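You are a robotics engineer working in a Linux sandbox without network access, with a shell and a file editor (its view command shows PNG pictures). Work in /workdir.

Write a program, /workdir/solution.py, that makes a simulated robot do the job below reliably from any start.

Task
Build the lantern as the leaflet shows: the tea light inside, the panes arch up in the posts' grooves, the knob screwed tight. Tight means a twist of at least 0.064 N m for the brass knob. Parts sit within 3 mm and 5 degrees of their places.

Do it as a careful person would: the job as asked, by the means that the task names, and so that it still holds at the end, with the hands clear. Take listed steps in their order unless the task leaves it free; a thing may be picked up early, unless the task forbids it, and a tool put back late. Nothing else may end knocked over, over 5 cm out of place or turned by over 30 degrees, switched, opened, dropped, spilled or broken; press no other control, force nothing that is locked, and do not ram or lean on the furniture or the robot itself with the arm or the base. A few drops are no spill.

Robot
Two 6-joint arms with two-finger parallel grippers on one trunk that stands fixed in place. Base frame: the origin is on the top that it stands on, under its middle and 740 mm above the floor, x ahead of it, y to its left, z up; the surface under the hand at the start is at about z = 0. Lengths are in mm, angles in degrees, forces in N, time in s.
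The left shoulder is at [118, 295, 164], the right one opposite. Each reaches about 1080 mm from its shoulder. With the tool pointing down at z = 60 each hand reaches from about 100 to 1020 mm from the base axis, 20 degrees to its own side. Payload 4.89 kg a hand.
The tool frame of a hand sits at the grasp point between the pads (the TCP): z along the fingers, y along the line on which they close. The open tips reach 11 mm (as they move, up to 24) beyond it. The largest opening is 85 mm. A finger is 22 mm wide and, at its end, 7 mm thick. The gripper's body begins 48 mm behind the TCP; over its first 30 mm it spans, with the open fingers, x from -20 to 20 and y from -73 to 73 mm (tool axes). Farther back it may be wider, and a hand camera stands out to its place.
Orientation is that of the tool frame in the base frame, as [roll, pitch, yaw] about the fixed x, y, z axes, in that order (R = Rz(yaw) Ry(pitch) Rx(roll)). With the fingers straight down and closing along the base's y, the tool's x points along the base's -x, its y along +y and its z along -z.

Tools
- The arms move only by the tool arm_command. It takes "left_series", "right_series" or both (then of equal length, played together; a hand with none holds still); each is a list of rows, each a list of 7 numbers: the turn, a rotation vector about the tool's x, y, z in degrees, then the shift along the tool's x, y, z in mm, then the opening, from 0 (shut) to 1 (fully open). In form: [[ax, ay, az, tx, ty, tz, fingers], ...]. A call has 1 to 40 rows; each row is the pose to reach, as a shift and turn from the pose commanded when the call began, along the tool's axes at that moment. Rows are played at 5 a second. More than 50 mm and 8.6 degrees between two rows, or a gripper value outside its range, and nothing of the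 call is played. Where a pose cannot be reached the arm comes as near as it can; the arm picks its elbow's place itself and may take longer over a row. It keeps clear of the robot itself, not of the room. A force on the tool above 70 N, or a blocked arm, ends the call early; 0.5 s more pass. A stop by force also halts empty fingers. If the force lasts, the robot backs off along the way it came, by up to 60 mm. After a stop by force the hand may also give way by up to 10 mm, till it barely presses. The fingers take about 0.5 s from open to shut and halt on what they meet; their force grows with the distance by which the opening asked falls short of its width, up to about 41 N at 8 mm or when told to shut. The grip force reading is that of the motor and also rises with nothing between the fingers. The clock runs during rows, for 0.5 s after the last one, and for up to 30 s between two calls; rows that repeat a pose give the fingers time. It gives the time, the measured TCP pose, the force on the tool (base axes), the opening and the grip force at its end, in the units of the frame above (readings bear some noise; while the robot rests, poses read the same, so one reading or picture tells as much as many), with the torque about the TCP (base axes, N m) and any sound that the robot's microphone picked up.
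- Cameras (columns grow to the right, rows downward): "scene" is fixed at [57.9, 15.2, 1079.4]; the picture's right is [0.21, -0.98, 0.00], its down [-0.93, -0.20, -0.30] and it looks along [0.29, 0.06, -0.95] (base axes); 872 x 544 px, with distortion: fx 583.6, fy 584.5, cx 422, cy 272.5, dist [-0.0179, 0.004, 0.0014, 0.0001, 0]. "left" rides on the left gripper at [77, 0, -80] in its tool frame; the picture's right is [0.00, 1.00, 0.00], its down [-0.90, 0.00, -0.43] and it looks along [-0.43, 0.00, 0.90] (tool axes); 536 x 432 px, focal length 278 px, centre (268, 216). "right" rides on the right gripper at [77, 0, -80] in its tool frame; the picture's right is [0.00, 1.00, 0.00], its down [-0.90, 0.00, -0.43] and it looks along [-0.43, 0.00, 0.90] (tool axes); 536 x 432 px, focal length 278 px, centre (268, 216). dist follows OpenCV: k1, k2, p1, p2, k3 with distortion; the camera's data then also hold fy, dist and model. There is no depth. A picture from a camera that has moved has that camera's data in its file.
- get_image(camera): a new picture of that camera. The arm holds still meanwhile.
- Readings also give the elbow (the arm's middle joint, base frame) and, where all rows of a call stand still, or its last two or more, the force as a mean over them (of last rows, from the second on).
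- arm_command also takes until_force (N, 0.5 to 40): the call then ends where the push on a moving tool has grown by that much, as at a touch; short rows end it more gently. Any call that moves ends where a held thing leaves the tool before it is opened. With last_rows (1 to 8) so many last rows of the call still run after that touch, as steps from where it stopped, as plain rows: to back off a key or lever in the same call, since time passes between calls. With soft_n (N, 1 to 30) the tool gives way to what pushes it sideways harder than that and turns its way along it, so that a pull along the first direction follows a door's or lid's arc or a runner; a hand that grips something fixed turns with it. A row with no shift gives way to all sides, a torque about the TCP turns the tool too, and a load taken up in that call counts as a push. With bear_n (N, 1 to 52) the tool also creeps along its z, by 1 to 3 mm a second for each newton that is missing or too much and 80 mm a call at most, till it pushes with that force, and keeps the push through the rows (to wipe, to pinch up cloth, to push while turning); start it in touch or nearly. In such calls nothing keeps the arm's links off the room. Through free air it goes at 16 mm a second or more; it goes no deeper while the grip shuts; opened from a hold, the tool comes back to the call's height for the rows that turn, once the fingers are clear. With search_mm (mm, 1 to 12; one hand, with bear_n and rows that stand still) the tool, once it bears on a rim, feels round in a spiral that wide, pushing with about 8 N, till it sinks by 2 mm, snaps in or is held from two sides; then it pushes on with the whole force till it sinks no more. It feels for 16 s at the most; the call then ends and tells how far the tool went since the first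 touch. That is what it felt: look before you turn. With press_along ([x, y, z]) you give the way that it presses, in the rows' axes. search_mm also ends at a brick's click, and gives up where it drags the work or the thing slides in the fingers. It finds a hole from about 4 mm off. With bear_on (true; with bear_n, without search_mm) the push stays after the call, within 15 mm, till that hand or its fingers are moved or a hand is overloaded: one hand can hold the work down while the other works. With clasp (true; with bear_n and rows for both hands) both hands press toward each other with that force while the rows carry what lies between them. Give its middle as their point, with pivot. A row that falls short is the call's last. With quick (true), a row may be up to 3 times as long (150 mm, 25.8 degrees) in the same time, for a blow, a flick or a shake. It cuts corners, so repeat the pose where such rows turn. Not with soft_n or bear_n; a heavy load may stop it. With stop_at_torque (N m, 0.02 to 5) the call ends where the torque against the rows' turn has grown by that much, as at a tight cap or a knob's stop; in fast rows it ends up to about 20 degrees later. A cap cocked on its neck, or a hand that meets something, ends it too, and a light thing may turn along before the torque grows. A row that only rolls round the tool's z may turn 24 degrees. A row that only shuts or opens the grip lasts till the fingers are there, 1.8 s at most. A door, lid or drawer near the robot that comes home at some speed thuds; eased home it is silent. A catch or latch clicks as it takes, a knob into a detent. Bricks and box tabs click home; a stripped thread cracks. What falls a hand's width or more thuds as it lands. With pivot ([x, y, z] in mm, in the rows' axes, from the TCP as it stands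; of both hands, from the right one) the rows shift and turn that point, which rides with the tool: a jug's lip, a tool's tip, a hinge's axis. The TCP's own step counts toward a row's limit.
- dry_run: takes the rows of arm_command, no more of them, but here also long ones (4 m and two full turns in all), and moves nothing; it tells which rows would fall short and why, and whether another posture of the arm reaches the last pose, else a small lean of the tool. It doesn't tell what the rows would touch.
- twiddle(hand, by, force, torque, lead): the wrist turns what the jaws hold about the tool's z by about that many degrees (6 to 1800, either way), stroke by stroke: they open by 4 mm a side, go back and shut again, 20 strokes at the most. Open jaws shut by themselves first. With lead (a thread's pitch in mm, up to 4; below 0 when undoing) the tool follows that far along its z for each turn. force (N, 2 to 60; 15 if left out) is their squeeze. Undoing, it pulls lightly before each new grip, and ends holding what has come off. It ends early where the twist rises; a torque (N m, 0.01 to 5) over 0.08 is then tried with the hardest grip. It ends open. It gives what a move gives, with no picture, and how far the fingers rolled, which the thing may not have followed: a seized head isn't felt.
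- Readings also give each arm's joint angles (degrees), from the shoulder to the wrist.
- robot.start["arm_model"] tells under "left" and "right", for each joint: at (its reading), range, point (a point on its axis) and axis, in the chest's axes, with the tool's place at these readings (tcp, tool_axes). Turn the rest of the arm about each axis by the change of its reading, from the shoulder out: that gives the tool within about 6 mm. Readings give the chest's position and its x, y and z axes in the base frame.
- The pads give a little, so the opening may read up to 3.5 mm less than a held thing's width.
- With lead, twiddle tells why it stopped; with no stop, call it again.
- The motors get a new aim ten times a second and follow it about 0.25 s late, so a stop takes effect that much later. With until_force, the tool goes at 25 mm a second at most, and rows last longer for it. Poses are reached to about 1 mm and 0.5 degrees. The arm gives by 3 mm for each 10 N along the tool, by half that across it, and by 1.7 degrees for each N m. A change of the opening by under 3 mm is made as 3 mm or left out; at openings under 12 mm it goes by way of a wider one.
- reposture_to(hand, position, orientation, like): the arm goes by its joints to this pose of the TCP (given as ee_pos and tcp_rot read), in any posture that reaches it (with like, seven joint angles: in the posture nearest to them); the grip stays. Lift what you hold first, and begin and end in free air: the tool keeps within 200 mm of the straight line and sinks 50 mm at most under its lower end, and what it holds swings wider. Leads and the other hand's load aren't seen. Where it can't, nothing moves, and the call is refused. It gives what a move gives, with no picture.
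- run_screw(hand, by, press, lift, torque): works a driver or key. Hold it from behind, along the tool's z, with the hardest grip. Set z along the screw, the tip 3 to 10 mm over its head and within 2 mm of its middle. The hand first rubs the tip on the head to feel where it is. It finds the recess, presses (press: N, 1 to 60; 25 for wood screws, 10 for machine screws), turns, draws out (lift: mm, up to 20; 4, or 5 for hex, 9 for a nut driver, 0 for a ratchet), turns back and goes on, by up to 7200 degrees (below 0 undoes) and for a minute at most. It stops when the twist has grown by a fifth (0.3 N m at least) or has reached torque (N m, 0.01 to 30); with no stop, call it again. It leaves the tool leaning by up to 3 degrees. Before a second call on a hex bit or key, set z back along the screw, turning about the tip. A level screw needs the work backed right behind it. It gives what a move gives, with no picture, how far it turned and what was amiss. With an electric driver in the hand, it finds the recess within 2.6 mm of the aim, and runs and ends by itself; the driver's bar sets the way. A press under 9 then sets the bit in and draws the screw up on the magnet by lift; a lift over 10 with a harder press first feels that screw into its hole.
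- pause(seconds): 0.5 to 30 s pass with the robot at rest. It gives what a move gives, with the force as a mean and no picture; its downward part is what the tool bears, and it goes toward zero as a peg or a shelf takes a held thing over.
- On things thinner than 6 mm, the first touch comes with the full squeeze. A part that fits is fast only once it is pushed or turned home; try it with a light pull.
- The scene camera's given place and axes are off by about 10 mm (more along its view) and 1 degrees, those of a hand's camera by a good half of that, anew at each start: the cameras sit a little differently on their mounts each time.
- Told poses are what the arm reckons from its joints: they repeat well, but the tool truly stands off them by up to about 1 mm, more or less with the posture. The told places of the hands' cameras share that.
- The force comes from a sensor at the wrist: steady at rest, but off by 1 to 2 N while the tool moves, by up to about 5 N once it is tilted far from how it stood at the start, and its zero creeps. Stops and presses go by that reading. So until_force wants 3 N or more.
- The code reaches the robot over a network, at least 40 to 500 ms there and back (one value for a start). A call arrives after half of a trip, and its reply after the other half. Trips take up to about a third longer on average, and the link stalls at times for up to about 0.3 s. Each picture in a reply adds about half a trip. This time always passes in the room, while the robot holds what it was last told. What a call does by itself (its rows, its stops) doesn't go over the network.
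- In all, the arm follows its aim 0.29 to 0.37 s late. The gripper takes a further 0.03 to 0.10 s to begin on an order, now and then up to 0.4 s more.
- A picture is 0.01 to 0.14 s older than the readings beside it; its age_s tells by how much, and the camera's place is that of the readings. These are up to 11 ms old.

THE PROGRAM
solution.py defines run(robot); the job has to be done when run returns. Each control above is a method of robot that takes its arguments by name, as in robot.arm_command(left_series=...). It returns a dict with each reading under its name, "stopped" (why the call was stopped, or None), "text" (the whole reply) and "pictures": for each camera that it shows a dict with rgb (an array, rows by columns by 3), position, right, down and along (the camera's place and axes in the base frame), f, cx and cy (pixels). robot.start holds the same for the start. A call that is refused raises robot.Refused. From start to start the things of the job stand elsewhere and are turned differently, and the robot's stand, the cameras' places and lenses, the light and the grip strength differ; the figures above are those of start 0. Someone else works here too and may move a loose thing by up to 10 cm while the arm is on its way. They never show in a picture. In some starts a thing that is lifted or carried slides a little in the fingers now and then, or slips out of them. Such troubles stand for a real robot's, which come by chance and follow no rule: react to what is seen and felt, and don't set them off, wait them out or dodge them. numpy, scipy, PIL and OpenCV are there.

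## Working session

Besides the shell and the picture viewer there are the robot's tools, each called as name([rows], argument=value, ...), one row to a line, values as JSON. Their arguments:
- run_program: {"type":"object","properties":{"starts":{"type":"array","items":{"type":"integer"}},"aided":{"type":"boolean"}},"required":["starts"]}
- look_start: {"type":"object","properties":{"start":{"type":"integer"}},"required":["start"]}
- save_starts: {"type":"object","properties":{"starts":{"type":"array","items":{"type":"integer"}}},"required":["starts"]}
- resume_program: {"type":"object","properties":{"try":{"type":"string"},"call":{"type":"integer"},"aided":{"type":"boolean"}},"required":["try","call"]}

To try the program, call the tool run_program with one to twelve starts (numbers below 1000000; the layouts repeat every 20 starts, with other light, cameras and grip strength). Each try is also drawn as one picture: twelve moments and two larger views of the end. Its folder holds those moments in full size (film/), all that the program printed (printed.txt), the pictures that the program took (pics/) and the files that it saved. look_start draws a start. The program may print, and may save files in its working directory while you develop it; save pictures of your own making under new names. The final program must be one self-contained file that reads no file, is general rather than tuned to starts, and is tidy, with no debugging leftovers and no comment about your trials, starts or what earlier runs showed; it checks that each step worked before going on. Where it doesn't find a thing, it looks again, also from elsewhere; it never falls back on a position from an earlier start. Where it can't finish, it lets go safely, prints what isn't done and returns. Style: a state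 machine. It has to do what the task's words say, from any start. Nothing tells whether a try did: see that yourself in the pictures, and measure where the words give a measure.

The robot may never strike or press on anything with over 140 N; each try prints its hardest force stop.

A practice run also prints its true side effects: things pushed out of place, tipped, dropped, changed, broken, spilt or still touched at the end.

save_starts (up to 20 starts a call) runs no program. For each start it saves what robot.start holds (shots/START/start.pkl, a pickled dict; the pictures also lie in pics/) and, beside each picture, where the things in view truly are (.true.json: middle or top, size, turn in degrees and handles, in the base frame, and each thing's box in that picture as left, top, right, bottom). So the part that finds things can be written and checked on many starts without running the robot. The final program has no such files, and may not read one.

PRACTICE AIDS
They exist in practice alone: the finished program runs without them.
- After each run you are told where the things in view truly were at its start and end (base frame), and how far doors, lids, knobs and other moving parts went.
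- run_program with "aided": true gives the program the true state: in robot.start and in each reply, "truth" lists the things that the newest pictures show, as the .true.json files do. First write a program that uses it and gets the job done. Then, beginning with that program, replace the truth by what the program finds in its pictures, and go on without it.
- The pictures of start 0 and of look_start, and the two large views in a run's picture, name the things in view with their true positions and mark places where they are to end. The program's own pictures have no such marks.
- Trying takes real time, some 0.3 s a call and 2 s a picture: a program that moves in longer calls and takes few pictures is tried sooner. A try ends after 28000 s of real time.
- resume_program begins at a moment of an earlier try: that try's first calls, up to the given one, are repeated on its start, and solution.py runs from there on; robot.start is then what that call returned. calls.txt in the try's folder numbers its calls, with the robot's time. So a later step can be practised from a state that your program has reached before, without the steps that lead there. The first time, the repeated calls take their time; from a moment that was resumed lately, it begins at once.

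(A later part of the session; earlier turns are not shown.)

View /workdir/v/a.png

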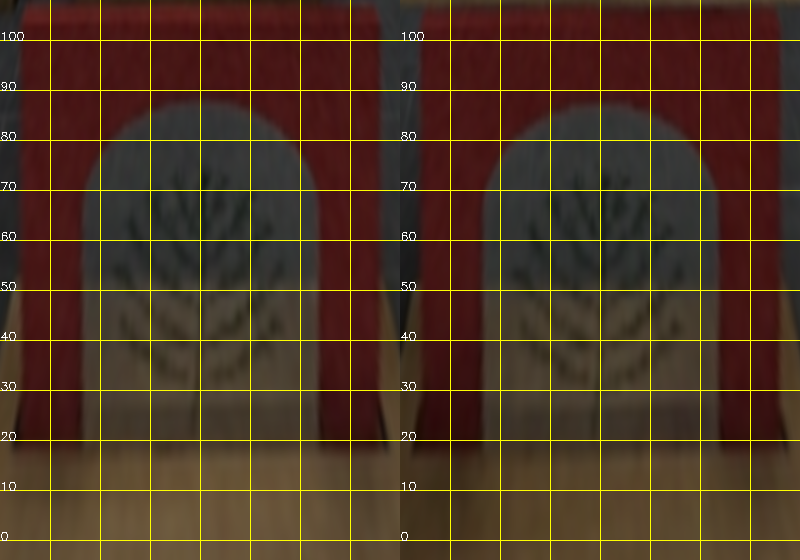

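```bash
cd /workdir && wc -l src/*.py tail.py dev.py && cat mk.sh res.sh && cat src/a_geom.py src/b_parts.py
```

```text
  214 src/a_geom.py
   99 src/b_parts.py
  246 src/c_fit.py
  242 src/d_arm.py
  213 src/e_find.py
  141 src/f_world.py
  437 src/g_build.py
  133 tail.py
   79 dev.py
 1804 total
#!/bin/bash
# mk.sh body.py : all of src + a body
cd /workdir; cat src/[a-y]_*.py "$@" > solution.py; python3 -m py_compile solution.py
#!/bin/bash
# res.sh run call : build for resuming
cd /workdir; sed "s#^RESUME = None#RESUME = ('/workdir/runs/$1/state.pkl', $2)#" tail.py > /tmp/tail_r.py; ./mk.sh /tmp/tail_r.py
import functools
import itertools

import cv2
import numpy as np
from scipy import ndimage
from scipy.spatial import ConvexHull, cKDTree
from scipy.spatial.transform import Rotation

# ------------------------------------------------------------------ geometry

X, Y, Z = np.eye(3)


def unit(v):
    v = np.asarray(v, float)
    return v / max(np.linalg.norm(v), 1e-12)


def turn(axis, degrees):
    return Rotation.from_rotvec(unit(axis) * np.radians(degrees)).as_matrix()


def pose(position=(0, 0, 0), axes=None):
    T = np.eye(4)
    T[:3, 3] = position
    if axes is not None:
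        T[:3, :3] = axes
    return T


def spin(axis, degrees):
    return pose(axes=turn(axis, degrees))


def shift(x, y, z):
    return pose((x, y, z))


def inv(T):
    return pose(-T[:3, :3].T @ T[:3, 3], T[:3, :3].T)


def apply(T, points):
    return np.asarray(points, float) @ T[:3, :3].T + T[:3, 3]


def rotvec(R):
    return Rotation.from_matrix(R[:3, :3]).as_rotvec(degrees=True)


def twist(x):
    """Pose from a shift (mm) and a rotation vector (degrees)."""
    return pose(x[:3], Rotation.from_rotvec(x[3:], degrees=True).as_matrix())


def untwist(T):
    return np.r_[T[:3, 3], rotvec(T)]


def wrap(angle, period=360.0):
    return (angle + period / 2) % period - period / 2


def swing(a, b):
    """The smallest rotation that takes direction a to direction b."""
    a, b = unit(a), unit(b)
    axis = np.cross(a, b)
    if np.linalg.norm(axis) < 1e-9:
        return np.eye(3) if a @ b > 0 else turn(np.cross(a, (0.3, 0.5, 0.8)), 180)
    return turn(axis, np.degrees(np.arctan2(np.linalg.norm(axis), a @ b)))


def lean(T):
    """Angle between a pose's z axis and the vertical."""
    return np.degrees(np.arccos(np.clip(T[2, 2], -1, 1)))


def heading(T):
    """Turn of a pose about the vertical, once its lean is taken out."""
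    R = swing(T[:3, 2], Z) @ T[:3, :3]
    return np.degrees(np.arctan2(R[1, 0], R[0, 0]))


def upright(position, yaw=0.0):
    return pose(position, turn(Z, yaw))


def gap(A, B):
    """Distance (mm) and angle (degrees) between two poses."""
    return np.linalg.norm(A[:3, 3] - B[:3, 3]), np.linalg.norm(rotvec(inv(A) @ B))


def raised(T, height):
    return shift(0, 0, height) @ T


def level_match(points, seen):
    """The level shift and turn that take points nearest to where they are seen."""
    a, b = points - points.mean(0), seen - seen.mean(0)
    yaw = np.degrees(np.arctan2(np.cross(a, b)[:, 2].sum(), (a * b)[:, :2].sum()))
    return upright((*seen.mean(0)[:2], 0), yaw) @ shift(*-points.mean(0)[:2], 0)


def square(side, z, at=(0, 0)):
    h = side / 2
    return np.array([(at[0] + a * h, at[1] + b * h, z) for a, b in ((1, 1), (-1, 1), (-1, -1), (1, -1))])


def circle(radius, z, n=36):
    a = np.arange(n) * 2 * np.pi / n
    return np.c_[radius * np.cos(a), radius * np.sin(a), np.full(n, float(z))]


class Solid:
    """A convex body, given by its corners."""

    def __init__(self, *corners):
        self.corners = np.vstack(corners).astype(float)
        self.planes = np.unique(np.round(ConvexHull(self.corners).equations, 5), axis=0)
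        self.low, self.high = self.corners.min(0), self.corners.max(0)
        self.middle = (self.low + self.high) / 2

    def distance(self, points):
        """A lower bound of the points' distance; below 0 inside."""
        return (points @ self.planes[:, :3].T + self.planes[:, 3]).max(1)

    def blocks(self, eye, points, grow):
        """Which of the sight lines from eye to points pass through the body."""
        start = self.planes[:, :3] @ eye + self.planes[:, 3] - grow
        rate = (points - eye) @ self.planes[:, :3].T
        rate[np.abs(rate) < 1e-9] = 1e-9
        t = -start / rate
        enter = np.where(rate < 0, t, 0).max(1).clip(0)
        leave = np.where(rate > 0, t, 1).min(1).clip(None, 1)
        return enter < leave


def box(x0, x1, y0, y1, z0, z1):
    return Solid(list(itertools.product((x0, x1), (y0, y1), (z0, z1))))


def drum(r0, z0, r1, z1):
    return Solid(circle(r0, z0, 20), circle(r1, z1, 20))


def quarters(solid):
    return [Solid(apply(spin(Z, 90 * k), solid.corners)) for k in range(4)]


def surface_points(solid, spacing):
    """Points spread over a solid's surface, its corners among them."""
    points = []
    for triangle in solid.corners[ConvexHull(solid.corners).simplices]:
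        n = int(np.ceil(np.linalg.norm(triangle - np.roll(triangle, 1, 0), axis=1).max() / spacing))
        points += [np.array([i, j, n - i - j]) @ triangle / n for i in range(n + 1) for j in range(n + 1 - i)]
    points = np.array(points)
    _, first = np.unique(np.round((points - solid.middle) / (0.8 * spacing)), axis=0, return_index=True)
    return np.vstack([solid.corners, points[first]])


class Shape:
    """A part's solids, and the edges by which it is found in pictures.

    loops and lines are straight edges, rings are (radius, z), cones are
    (r0, z0, r1, z1) whose outlines depend on the view. An outlined shape is
    one box, of which only the outline counts."""

    def __init__(self, solids, loops=(), lines=(), rings=(), cones=(), outlined=False, step=2.5):
        self.solids, self.cones, self.outlined, self.step = solids, cones, outlined, step
        lines = list(lines) + [(p[i - 1], p[i]) for p in loops for i in range(len(p))]
        self.fixed = [self._line(a, b) for a, b in lines]
        for radius, z in rings:
            points = circle(radius, z, max(12, int(2 * np.pi * radius / step)))
            self.fixed.append((points, np.cross(Z, points) / radius))
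        self.corners = np.vstack([s.corners for s in solids])

    def _line(self, a, b):
        a, b = np.asarray(a, float), np.asarray(b, float)
        n = max(1, int(np.linalg.norm(b - a) / self.step))
        return a + np.outer((np.arange(n) + 0.5) / n, b - a), np.tile(unit(b - a), (n, 1))

    def edges(self, eye):
        """Points on the edges, their directions and the numbers of their edges."""
        runs = []
        for r0, z0, r1, z1 in self.cones:
            reach = (r0 + (r1 - r0) * (eye[2] - z0) / (z1 - z0)) / max(np.hypot(*eye[:2]), 1e-6)
            for side in (-1, 1) if abs(reach) < 1 else ():
                a = np.arctan2(eye[1], eye[0]) + side * np.arccos(reach)
                out = np.array([np.cos(a), np.sin(a), 0])
                runs.append(self._line(r0 * out + z0 * Z, r1 * out + z1 * Z))
        if self.outlined:
            ends = np.array([self.corners.min(0), self.corners.max(0)])
            facing = np.array([eye < ends[0], eye > ends[1]])
            for axis, i, j in itertools.product(range(3), range(2), range(2)):
                u, v = (axis + 1) % 3, (axis + 2) % 3
                if facing[i, u] != facing[j, v]:
                    line = ends.copy()
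                    line[:, u], line[:, v] = ends[i, u], ends[j, v]
                    runs.append(self._line(*line))
        runs += self.fixed
        return (np.vstack([r[0] for r in runs]), np.vstack([r[1] for r in runs]),
                np.concatenate([np.full(len(r[0]), i) for i, r in enumerate(runs)]))


def hidden(things, eye, points, grow):
    """Which points are hidden from eye by things, a list of (solids, pose)."""
    out = np.zeros(len(points), bool)
    for solids, T in things:
        local_eye, local = apply(inv(T), eye), apply(inv(T), points)
        for solid in solids:
            out |= solid.blocks(local_eye, local, grow)
    return out

# ------------------------------------------------------------------ the kit
# Each part's frame lies in the middle of its underside, z up; the foot's lies
# in the middle of its top, with x away from the robot and y toward the posts.

BOARD_TOP, FOOT_TOP = 9.0, 29.0
CORNERS = [(40, 40), (-40, 40), (-40, -40), (40, -40)]
GROOVE = [(8, 1.5), (3.5, 1.5), (3.5, -1.5), (8, -1.5)]
POST_OUTLINE = [(8, -8)] + GROOVE[::-1] + [(8, 8)] + [(y, x) for x, y in GROOVE] + [(-8, 8), (-8, -8)]
POST_STANDS = [(60, 180), (60, 250), (-10, 180), (-10, 250)]
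PANE_STANDS = [(-5, -165), (65, -165), (-5, -275), (65, -275)]


def ring_wall(outer, inner, z0, z1):
    a, b = circle(outer, 0, 12), circle(inner / np.cos(np.pi / 12), 0, 12)
    return [Solid(*[np.array([a[i - 1], a[i], b[i - 1], b[i]]) + z * Z for z in (z0, z1)]) for i in range(12)]


def uprights(low, high):
    return list(zip(low, high))


FOOT = Shape([box(-58, 58, -58, 58, -20, 0)],
             loops=[square(116, 0), square(116, -20)] + [square(16.4, 0, c) for c in CORNERS], rings=[(22.4, 0)])
BOARD = box(-150, 130, -330, 330, -29, -20)
RACKS = [box(-30, 80, 160, 270, -20, -8)] + [box(x - 12, x + 12, y - 44, y + 44, -20, -2) for x, y in PANE_STANDS]
LEAFLET = Solid([(x, y, z) for y in (-210, 210) for x, z in ((0, 0), (193, 265), (193, 0))])
LEAFLET_AHEAD = 155.0


class Part:
    """A kind of part: how it looks, where it is held and how it goes in.

    turns     in how many turns about its axis it is alike (0: round)
    grip      width between the fingers, height of the grip, reach of the tips below that, offset across
    entry     how far above its seat it first meets what takes it
    hull      solids that stand for it in outlines and in collision checks
    marks     further (colour, point) pairs that tell one end from the other"""

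    def __init__(self, name, shape, colour, turns, grip, entry, hull=None, marks=(), topples=False):
        self.name, self.shape, self.colour, self.turns = name, shape, colour, turns
        self.width, self.grip_z, self.grip_depth, self.grip_y = grip
        self.entry, self.marks, self.topples = entry, marks, topples
        self.hull = hull or shape.solids
        self.size = np.linalg.norm(np.ptp(shape.corners, axis=0))
        self.points = np.vstack([surface_points(s, self.size / 25) for s in self.hull])
        self.middle = np.array([0, 0, self.hull[0].middle[2]])
        self.radius = np.hypot(*self.points[:, :2].T).max()
        self.envelope = Solid(*[s.corners for s in self.hull])


HOLDER = Part("candle holder",
              Shape([drum(21.9, 0, 21.9, 2.5)] + ring_wall(21.9, 19.7, 0, 20), step=2.0,
                    rings=[(21.9, 20), (21.9, 0), (19.6, 20), (19.6, 2.5)], cones=[(21.9, 0, 21.9, 20)]),
              "brass", 0, grip=(44, 17, 7.5, 0), entry=7, hull=[drum(22, 0, 22, 20)])
LIGHT = Part("tea light",
             Shape([drum(18.8, 0, 18.8, 36), drum(5, 36, 3, 54)], step=2.0,
                   rings=[(18.8, 36), (18.8, 0)], cones=[(18.8, 0, 18.8, 36)]),
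             "pale", 0, grip=(38, 29, 8, 0), entry=17.5, hull=[drum(19, 0, 19, 36)],
             marks=[("wood", (0, 0, 43)), ("wood", (0, 0, 46))], topples=True)
POST = Part("post",
            Shape([box(-8, 8, -8, 8, 0, 120)], step=1.5, lines=uprights(square(16, 0), square(16, 120)),
                  loops=[[(x, y, 120) for x, y in POST_OUTLINE], square(16, 0)]),
            "pale", 4, grip=(16, 108, 14, 0), entry=15, topples=True)
PANE = Part("pane", Shape([box(-36, 36, -0.8, 0.8, 0, 104)], outlined=True, step=1.5),
            "red", 2, grip=(1.6, 96, 12, 0), entry=105)
FRAME = Part("frame",
             Shape(quarters(box(30, 53, -53, 53, 10, 14)) + quarters(box(49, 53, -53, 53, 0, 14)),
                   loops=[square(106, 14), square(106, 0), square(60, 14)],
                   lines=uprights(square(106, 0), square(106, 14))),
             "pale", 4, grip=(23, 11, 7.5, 41.5), entry=9, hull=quarters(box(30, 53, -53, 53, 0, 14)))
ROOF_BODY = [Solid(square(94, 8), square(94, 10), square(30, 33.5)), Solid(square(30, 33.5), square(30, 48))]
ROOF = Part("roof",
            Shape(ROOF_BODY + [Solid(square(59, 0), square(59, 8)), drum(3, 48, 3, 58)],
                  loops=[square(94, 10), square(30, 33.5), square(30, 48)],
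                  lines=uprights(square(94, 10), square(30, 33.5)) + uprights(square(30, 33.5), square(30, 48))),
            "green", 4, grip=(30, 44, 8, 0), entry=8, hull=ROOF_BODY + [Solid(square(59, 0), square(59, 8))])
KNOB = Part("knob",
            Shape([Solid(circle(11.6, 0, 20), circle(11.6, 16, 20), [26 * Z])], step=1.2,
                  rings=[(11.6, 16), (11.6, 0)], cones=[(11.6, 0, 11.6, 16), (11.6, 16, 0, 26)]),
            "brass", 0, grip=(23.5, 12, 8, 0), entry=8, topples=True)


class Step:
    """A step of the leaflet: a part, its seat in the foot's frame and the earlier steps that carry it."""

    def __init__(self, part, seat, carriers=()):
        self.part, self.seat, self.carriers = part, seat, carriers
        self.thing = None


def leaflet_steps():
    holder = Step(HOLDER, shift(0, 0, -7))
    light = Step(LIGHT, shift(0, 0, -4.5), [holder])
    posts = [Step(POST, upright((x, y, -15), 180 + 90 * k)) for k, (x, y) in enumerate(CORNERS)]
    panes = [Step(PANE, spin(Z, 90 * k) @ shift(0, 40, 0), [posts[k], posts[(k + 1) % 4]]) for k in range(4)]
    frame = Step(FRAME, shift(0, 0, 96), posts)
    roof = Step(ROOF, shift(0, 0, 103), [frame])
    knob = Step(KNOB, shift(0, 0, 151), [roof])
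    return [holder, light, *posts, *panes, frame, roof, knob]
```

```bash
cd /workdir && cat src/c_fit.py src/d_arm.py
```

```text
# ------------------------------------------------------------------ pictures


def widen(mask, pixels):
    """A mask grown, or for pixels below 0 shrunk."""
    brush = cv2.getStructuringElement(cv2.MORPH_ELLIPSE, (2 * abs(pixels) + 1,) * 2)
    return (cv2.dilate if pixels > 0 else cv2.erode)(mask.astype(np.uint8), brush) > 0


class View:
    """One picture with its camera; covers lists what the gripper hides in it."""

    def __init__(self, picture, covers=()):
        self.rgb = np.ascontiguousarray(picture["rgb"][:, :, :3])
        self.smooth = cv2.GaussianBlur(self.rgb.astype(np.float32), (0, 0), 0.6)
        u, _, vt = np.linalg.svd(np.c_[picture["right"], picture["down"], picture["along"]])
        self.camera = pose(picture["position"], u @ vt)
        self.tool = None
        self.focal = np.array([picture["f"], picture.get("fy", picture["f"])], float)
        self.centre = np.array([picture["cx"], picture["cy"]], float) - 0.5
        self.dist = np.asarray(picture.get("dist", np.zeros(5)), float)
        self.size = np.array(self.rgb.shape[1::-1])
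        self.covers = list(covers)
        self.cache = {}

    def pixels(self, local):
        """Pixels of points given in the camera's frame."""
        xy = local[..., :2] / np.maximum(local[..., 2:], 1e-3)
        if self.dist.any():
            k1, k2, p1, p2, k3 = self.dist[:5]
            x, y = xy[..., 0], xy[..., 1]
            r2 = np.minimum(x * x + y * y, 3.0)
            k = 1 + r2 * (k1 + r2 * (k2 + r2 * k3))
            xy = np.stack([x * k + 2 * p1 * x * y + p2 * (r2 + 2 * x * x),
                           y * k + p1 * (r2 + 2 * y * y) + 2 * p2 * x * y], -1)
        return xy * self.focal + self.centre

    def project(self, points):
        return self.pixels(apply(inv(self.camera), points))

    def inside(self, uv, margin=0):
        return ((uv >= margin) & (uv <= self.size - 1 - margin)).all(-1)

    def rays(self, uv):
        matrix = np.array([[self.focal[0], 0, self.centre[0]], [0, self.focal[1], self.centre[1]], [0, 0, 1]])
        xy = cv2.undistortPoints(np.asarray(uv, float).reshape(-1, 1, 2), matrix, self.dist)[:, 0]
        return np.c_[xy, np.ones(len(xy))] @ self.camera[:3, :3].T

    def on_level(self, uv, z):
        """Where the pixels' sight lines meet the level z."""
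        rays, eye = self.rays(uv), self.camera[:3, 3]
        return eye + rays * ((z - eye[2]) / np.minimum(rays[:, 2:], -1e-3))

    def lookup(self, image, uv, outside):
        """The nearest values of a map of this picture."""
        at = np.rint(uv).astype(int).clip(0, self.size - 1)
        values = image[at[..., 1], at[..., 0]]
        values[~self.inside(uv)] = outside
        return values

    def outline(self, things, grow=0):
        """The pixels that things, a list of (solids, pose), take up."""
        mask = np.zeros(self.rgb.shape[:2], np.uint8)
        for solids, T in things:
            for solid in solids:
                local = apply(inv(self.camera) @ T, solid.corners)
                if local[:, 2].max() > 15:
                    local[:, 2] = local[:, 2].clip(15)
                    uv = np.rint(self.pixels(local).clip(-4000, 4000) * 8).astype(np.int32)
                    cv2.fillConvexPoly(mask, cv2.convexHull(uv), 1, shift=3)
        return widen(mask, grow)

    def sample(self, uv):
        """Colours between the pixels."""
        image = self.smooth
        uv = np.asarray(uv, np.float32)
        flat = uv.reshape(-1, 2)
        grid = np.zeros((len(flat) // 1024 + 1, 1024, 2), np.float32)
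        grid.reshape(-1, 2)[:len(flat)] = flat
        out = cv2.remap(image, grid, None, cv2.INTER_CUBIC, borderMode=cv2.BORDER_REPLICATE)
        return out.reshape((-1,) + image.shape[2:])[:len(flat)].reshape(uv.shape[:-1] + image.shape[2:])


class Loose:
    """A pose to be fitted. It may stray from its first guess by about sigma
    (mm along, degrees about the axes of frame); a sigma of 0 holds it."""

    def __init__(self, guess, sigma, frame=None, shape=None):
        self.guess, self.shape = guess, shape
        self.frame = guess if frame is None else frame
        self.sigma = np.maximum(np.asarray(sigma, float), 1e-4)
        self.x = np.zeros(6)
        self.seen = self.matched = 0
        self.spread = self.sigma

    @property
    def pose(self):
        return self.frame @ twist(self.x) @ inv(self.frame) @ self.guess

    @property
    def support(self):
        """The share of its visible edges that the pictures bear out."""
        return self.matched / max(self.seen, 1)

    def motion(self, points):
        """How points that ride with the pose move with each unknown."""
        axes = self.frame[:3, :3]
        arm = points - apply(self.frame, self.x[:3])
        turning = np.cross(axes.T[None], arm[:, None]) * np.pi / 180
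        return np.concatenate([np.broadcast_to(axes.T, turning.shape), turning], 1)


def visible_edges(view, camera, body, others):
    """Edge points of a body (in its frame) that show clearly, with pixels and normals."""
    T = body.pose
    eye = camera[:3, 3]
    points, along, number = body.shape.edges(apply(inv(T), eye))
    to_camera = inv(camera) @ T
    local = apply(to_camera, points)
    uv = view.pixels(local)
    step = view.pixels(apply(to_camera, points + 0.5 * along)) - uv
    length = np.linalg.norm(step, axis=1)
    keep = view.inside(uv, 4) & (local[:, 2] > 30) & (length * local[:, 2] > 0.08 * view.focal[0])
    world = apply(T, points)
    for things, grow in (([(body.shape.solids, T)], -0.15), (view.covers, 1.0), (others, 0.3)):
        keep[keep] = ~hidden(things, eye, world[keep], grow)
    step = step[keep] / length[keep, None]
    points, uv, number = points[keep], uv[keep], number[keep]
    normal = np.c_[-step[:, 1], step[:, 0]]
    clear = np.ones(len(uv), bool)
    if len(uv) > 1 and not body.shape.outlined:
        i, j = cKDTree(uv).query_pairs(6.0, output_type="ndarray").T
        apart = np.abs(((uv[i] - uv[j]) * normal[i]).sum(1))
        twin = ((number[i] != number[j]) & (np.abs((normal[i] * normal[j]).sum(1)) > 0.97)
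                & (apart > 0.7) & (apart < 2.4))
        clear[j[twin]] = False
        if not body.shape.cones:
            clear[i[twin]] = False
    return points[clear], uv[clear], normal[clear]


def edge_offsets(view, uv, normal, reach):
    """Along each normal, the offset and strength of the likeliest edge within reach."""
    s = np.arange(-reach - 1.5, reach + 1.6, 0.5)
    along = np.c_[normal[:, 1], -normal[:, 0]]
    line = uv[:, None] + s[None, :, None] * normal[:, None]
    colour = sum(view.sample(line + k * along[:, None]) for k in (-1.0, 0.0, 1.0)) / 3
    change = colour[:, 2:] - colour[:, :-2]
    slope = np.linalg.norm(change, axis=2) / np.sqrt(3)
    noise = 0.9 + 0.012 * colour[:, 2:-2].mean(2)
    mid, before, after = slope[:, 1:-1], slope[:, :-2], slope[:, 2:]
    peak = (mid >= before) & (mid > after) & (mid > noise)
    place = s[2:-2] + 0.25 * (before - after) / np.minimum(before - 2 * mid + after, -1e-6)
    merit = np.where(peak, (mid - 0.5 * noise).clip(0) ** 0.7 * np.exp(-0.5 * (s[2:-2] / (0.6 * reach)) ** 2), 0)
    best = (np.arange(len(uv)), merit.argmax(1))
    return np.where(peak[best], place[best], 0), np.where(peak[best], mid[best] / noise[best], 0)


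def fit(views, bodies, others=(), reaches=(8, 5, 3, 2), cameras=None):
    """Move the bodies till their edges lie on those in the views.

    cameras gives for each view the loose corrections (in its own frame) of its camera."""
    cameras = cameras or [[] for _ in views]
    unknowns = list(dict.fromkeys(list(bodies) + [c for cs in cameras for c in cs]))
    column = {u: slice(6 * i, 6 * i + 6) for i, u in enumerate(unknowns)}
    prior = np.concatenate([u.sigma for u in unknowns]) ** -2.0

    def camera_of(k):
        T = views[k].camera
        for correction in cameras[k]:
            T = T @ correction.pose
        return T

    for reach in reaches:
        found = []
        for k, view in enumerate(views):
            for body in bodies:
                rest = list(others) + [(b.shape.solids, b.pose) for b in bodies if b is not body]
                points, uv, normal = visible_edges(view, camera_of(k), body, rest)
                if len(points):
                    offset, strength = edge_offsets(view, uv, normal, reach)
                    found.append((k, body, points, uv + offset[:, None] * normal, normal, strength))
        for scale in np.maximum(reach * np.array([0.5, 0.35, 0.2, 0.15]), 0.35):
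            matrix = np.diag(prior)
            vector = -prior * np.concatenate([u.x for u in unknowns])
            for body in bodies:
                body.seen = body.matched = 0
            for k, body, points, target, normal, strength in found:
                camera, world = camera_of(k), apply(body.pose, points)
                local = apply(inv(camera), world)
                miss = ((target - views[k].pixels(local)) * normal).sum(1)
                pull = normal * views[k].focal / local[:, 2:]
                pull = np.c_[pull, -(pull * local[:, :2]).sum(1) / local[:, 2]]
                rows = np.zeros((len(points), len(prior)))
                rows[:, column[body]] = np.einsum("nij,nj->ni", body.motion(world), pull @ camera[:3, :3].T)
                for correction in cameras[k]:
                    rows[:, column[correction]] = -np.einsum("nij,nj->ni", correction.motion(local), pull)
                weight = (strength / 6).clip(0, 1) ** 2 / (1 + (miss / scale) ** 2) ** 2 / 0.5 ** 2
                matrix = matrix + rows.T @ (rows * weight[:, None])
                vector = vector + rows.T @ (weight * miss)
                body.seen += len(points)
                body.matched += int(((strength > 1.5) & (np.abs(miss) < 0.8)).sum())
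            change = np.linalg.solve(matrix, vector)
            for u in unknowns:
                u.x = u.x + change[column[u]]
    spread = np.sqrt(np.diag(np.linalg.inv(matrix)))
    for u in unknowns:
        u.spread = spread[column[u]]


def edge_strength(view, uv, normal):
    """How clearly the picture has edges across these normals at these pixels, 0 to 1."""
    if "tensor" not in view.cache:
        soft = cv2.GaussianBlur(view.smooth, (0, 0), 0.8)
        level = 6 + 0.1 * soft.mean(2, keepdims=True)
        gx, gy = (cv2.Sobel(soft, cv2.CV_32F, *order, scale=0.25) / level for order in ((1, 0), (0, 1)))
        view.cache["tensor"] = np.dstack([(gx * gx).mean(2), 2 * (gx * gy).mean(2), (gy * gy).mean(2)])
    tensor = view.lookup(view.cache["tensor"], uv, 0.0)
    power = tensor[..., 0] * normal[:, 0] ** 2 + tensor[..., 1] * normal.prod(1) + tensor[..., 2] * normal[:, 1] ** 2
    return np.tanh(np.sqrt(power.clip(0)) * 1.5)


def grid(*spans):
    """All twists with each of the six values within +-span in the given step."""
    return np.array(list(itertools.product(*[np.arange(-s, s + 1e-6, d) if s else [0] for s, d in spans])))


def moved_points(frame, twists, points):
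    """World points after each of many twists about the axes of frame."""
    turned = np.einsum("kij,nj->kni", Rotation.from_rotvec(twists[:, 3:], degrees=True).as_matrix(),
                       apply(inv(frame), points))
    return apply(frame, turned + twists[:, None, :3])


def scan(views, body, twists, others=()):
    """Set a body to that twist of many which puts its edges on the strongest ones in the views."""
    merit = np.zeros(len(twists))
    for view in views:
        points, _, normal = visible_edges(view, view.camera, body, others)
        every = slice(None, None, len(points) // 150 + 1)
        world = apply(body.guess, points[every])
        for k in range(0, len(twists) if len(world) else 0, 2000):
            uv = view.project(moved_points(body.frame, twists[k:k + 2000], world))
            merit[k:k + 2000] += edge_strength(view, uv, normal[every]).sum(1)
    body.x = twists[np.argmax(merit - 1e-3 * np.abs(twists).sum(1))].astype(float)

# ------------------------------------------------------------------ the robot

DOWN = np.diag([-1.0, 1.0, -1.0])
OPEN = 85.0


class Trouble(Exception):
    """A step did not work out."""


def tip_reach(width):
    """How far the finger tips stand beyond the TCP at an opening."""
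    return 24.5 - 57 + np.sqrt(57 ** 2 - (min(width, OPEN) / 2 - 5.2) ** 2)


def finger_solids(width):
    half, tip = max(width, 0) / 2, tip_reach(width)
    solids = []
    for s in (1, -1):
        solids += [box(-11, 11, s * half, s * (half + 8), tip - 38, tip),
                   box(-8, 8, s * (half + 7), s * (half + 15), tip - 45, tip - 4),
                   box(-14, 14, s * half, s * (half + 20), tip - 58, tip - 36),
                   box(-19, 19, s * half, s * min(half + 46, 74), -80, tip - 50)]
    return solids + [box(-19, 19, -half - 1, half + 1, -80, -42)]


HAND_SOLIDS = [drum(40, -150, 40, -64), box(60, 98, -18, 18, -112, -72), box(30, 70, -10, 10, -135, -90)]
WRIST, LINK_RADIUS = -242 * Z, 62.0


@functools.cache
def hand_points(width):
    """Points on the surface of a gripper that is so far open."""
    return np.vstack([surface_points(s, 4.0 if s.corners[:, 2].max() > 0 else 10.0)
                      for s in finger_solids(width) + HAND_SOLIDS])


def cross_matrix(v):
    return np.array([[0, -v[2], v[1]], [v[2], 0, -v[0]], [-v[1], v[0], 0]])


class Chain:
    """An arm's kinematics, from the model that the robot gives of itself."""

    def __init__(self, model, chest):
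        self.used = [i for i, axis in enumerate(model["axis"]) if np.any(axis)]
        self.zero = np.array(model["at"])[self.used]
        self.limits = np.array(model["range"])[self.used]
        self.points = apply(chest, np.array(model["point"])[self.used])
        self.axes = np.array([chest[:3, :3] @ unit(model["axis"][i]) for i in self.used])
        self.crosses = [(cross_matrix(a), cross_matrix(a) @ cross_matrix(a)) for a in self.axes]
        u, _, vt = np.linalg.svd(np.array(model["tool_axes"]).T)
        self.tool = chest @ pose(model["tcp"], u @ vt)

    def forward(self, q):
        """The tool's pose, and each joint's point and axis."""
        R, t = np.eye(3), np.zeros(3)
        points, axes = np.zeros((2, len(q), 3))
        for i, a in enumerate(np.radians(q - self.zero)):
            points[i], axes[i] = R @ self.points[i] + t, R @ self.axes[i]
            R = R @ (np.eye(3) + np.sin(a) * self.crosses[i][0] + (1 - np.cos(a)) * self.crosses[i][1])
            t = points[i] - R @ self.points[i]
        return pose(t, R) @ self.tool, points, axes

    def solve(self, T, q):
        """Joint angles for a pose, reached from q without a change of posture, or None."""
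        for _ in range(25):
            now, points, axes = self.forward(q)
            off = T[:3, 3] - now[:3, 3]
            E = T[:3, :3] @ now[:3, :3].T
            turned = 0.5 * np.array([E[2, 1] - E[1, 2], E[0, 2] - E[2, 0], E[1, 0] - E[0, 1]])
            if np.abs(off).max() < 0.5 and np.abs(turned).max() < 0.002:
                return q
            J = np.c_[np.cross(axes, now[:3, 3] - points), 200 * axes].T
            step = np.degrees(np.linalg.solve(J.T @ J + 25 * np.eye(len(q)), J.T @ np.r_[off, 200 * turned]))
            q = q + step / max(1, np.abs(step).max() / 15)
        return None

    def allows(self, q, margin=3.0):
        return bool(((q > self.limits[:, 0] + margin) & (q < self.limits[:, 1] - margin)).all())

    def track(self, A, q, B):
        """Joint angles at B after a straight move from A, and the roll about the tool's z on the way."""
        roll = roll_between(A, B)
        for T in between(A, B, roll, 120, 25):
            q = self.solve(T, q)
            if q is None:
                return None, roll
        _, _, axes = self.forward(q)
        extra = wrap(q[-1]) - q[-1]
        q = np.r_[q[:-1], q[-1] + extra]
        roll += extra * np.sign(axes[-1] @ B[:3, 2])
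        return (q if self.allows(q) else None), roll


def roll_between(A, B):
    R = (swing(A[:3, 2], B[:3, 2]) @ A[:3, :3]).T @ B[:3, :3]
    return np.degrees(np.arctan2(R[1, 0], R[0, 0]))


def between(A, B, roll, step, angle):
    """Poses on the straight way from A to B, with the given roll about the tool's z."""
    tilt = rotvec(swing(A[:3, 2], B[:3, 2]))
    way = B[:3, 3] - A[:3, 3]
    n = int(np.ceil(max(np.linalg.norm(way) / step, np.hypot(np.linalg.norm(tilt), roll) / angle, 1e-6)))
    return [pose(A[:3, 3] + t * way, twist(np.r_[0, 0, 0, t * tilt])[:3, :3] @ A[:3, :3] @ turn(Z, t * roll))
            for t in np.arange(1, n + 1) / n]


class Hand:
    """One arm with its gripper and camera."""

    def __init__(self, rig, side):
        self.rig, self.side = rig, side
        start = rig.read
        self.chain = Chain(start["arm_model"][side], pose(start["chest position"], np.array(start["chest axes"]).T))
        self.base = self.chain.points[0]
        self.outward = np.sign(self.base[1])
        self.bias = np.eye(4)
        self.mount = inv(self.tool) @ View(start["pictures"][side]).camera
        self.aim, self.opening = self.tool, OPEN
        self.home = pose((340, self.outward * 287, 420), turn(Y, 15) @ DOWN)
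        self.home_joints = self.chain.track(self.tool, self.joints, self.home)[0]

    def reading(self, name):
        return np.array(self.rig.read[f"{self.side}_{name}"], float)

    @property
    def tool(self):
        axes = Rotation.from_euler("xyz", self.reading("tcp_rot"), degrees=True).as_matrix()
        return self.bias @ pose(self.reading("ee_pos"), axes)

    @property
    def joints(self):
        return self.reading("joint angles")[self.chain.used]

    @property
    def width(self):
        return float(self.reading("grip_width"))

    @property
    def force(self):
        return self.reading("wrist_force")

    def posture(self, T):
        """Joint angles for a pose, or None where the arm cannot take it."""
        if np.linalg.norm((apply(T, WRIST) - self.base)[:2]) < 238:
            return None
        return self.chain.track(self.home, self.home_joints, T)[0]

    def links(self, q):
        """Points along the middle of the forearm and the wrist."""
        T, joints, _ = self.chain.forward(q)
        line = np.vstack([joints[2:5], apply(T, 1.1 * WRIST), apply(T, 0.85 * WRIST)])
        return np.vstack([np.linspace(a, b, 6) for a, b in zip(line, line[1:])])

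    def rows(self, poses):
        rows, last = [], np.zeros(3)
        for T in poses:
            S = inv(self.aim) @ T
            turned = rotvec(S)
            last = min(turned, turned - 360 * unit(turned), key=lambda v: np.linalg.norm(v - last))
            rows.append([float(v) for v in (*last, *S[:3, 3], self.opening / OPEN)])
        return {f"{self.side}_series": rows}

    def play(self, poses, **options):
        """Go through the poses; tells whether the touch that the options ask for ended the move."""
        while poses:
            n = 1
            while n < min(len(poses), 40) and gap(self.aim, poses[n])[1] < 160:
                n += 1
            stopped = self.rig.call("arm_command", **self.rows(poses[:n]), **options)["stopped"]
            if stopped and "as was asked" in stopped:
                way = unit(poses[n - 1][:3, 3] - self.aim[:3, 3])
                row = min(poses[:n], key=lambda T: sum(gap(T, self.tool)))
                self.aim = pose(way * ((self.tool - row)[:3, 3] @ way)) @ row
                return True
            self.aim, poses = poses[n - 1], poses[n:]
            if stopped or gap(self.aim, self.tool)[0] > 8:
                self.aim = self.tool
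                raise Trouble(stopped or f"the {self.side} arm fell short")
            self.aim = self.aim @ twist(0.1 * untwist(inv(self.aim) @ self.tool))
        return False

    def route(self, goals, step=40.0, angle=8.0):
        """Poses along straight moves through the goals, with the wrist kept in its range."""
        poses, T, q = [], self.aim, self.joints
        for goal in goals:
            q, roll = self.chain.track(T, q, goal)
            if q is None:
                return None
            poses += between(T, goal, roll, step, angle)
            T = goal
        return poses

    def obstacle_on(self, goals):
        """What the robot itself has against this route, or None."""
        poses = self.route(goals, 150.0, 45.0)
        if poses is None:
            return "out of reach"
        reply = self.rig.call("dry_run", **self.rows(poses[-40:]))
        return reply["text"] if "short" in reply["text"] else None

    def move(self, *goals, step=40.0, **options):
        poses = self.route(goals, step)
        if poses is None:
            raise Trouble(f"the {self.side} arm cannot reach {np.round(goals[-1][:3, 3])}")
        return self.play(poses, **options)

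    def set_fingers(self, opening, rows=3):
        self.opening = float(np.clip(opening, 0, OPEN))
        self.play([self.aim] * rows)

    def look(self):
        picture = self.rig.call("get_image", camera=self.side)["pictures"][self.side]
        view = View(picture, self.rig.covers(self))
        view.tool, view.camera = self.tool, self.tool @ self.mount
        return view


class Rig:
    """The robot, with its newest readings."""

    def __init__(self, robot):
        self.robot = robot
        self.read = dict(robot.start)
        self.hands = [Hand(self, "left"), Hand(self, "right")]

    def call(self, name, **arguments):
        reply = getattr(self.robot, name)(**arguments)
        self.read.update(reply)
        return reply

    def scene(self):
        return View(self.call("get_image", camera="scene")["pictures"]["scene"], self.covers())

    def covers(self, looking=None):
        return [(finger_solids(hand.width) + HAND_SOLIDS[:1 if hand is looking else None], hand.tool) for hand in self.hands]

    def other(self, hand):
        return self.hands[hand is self.hands[0]]
```

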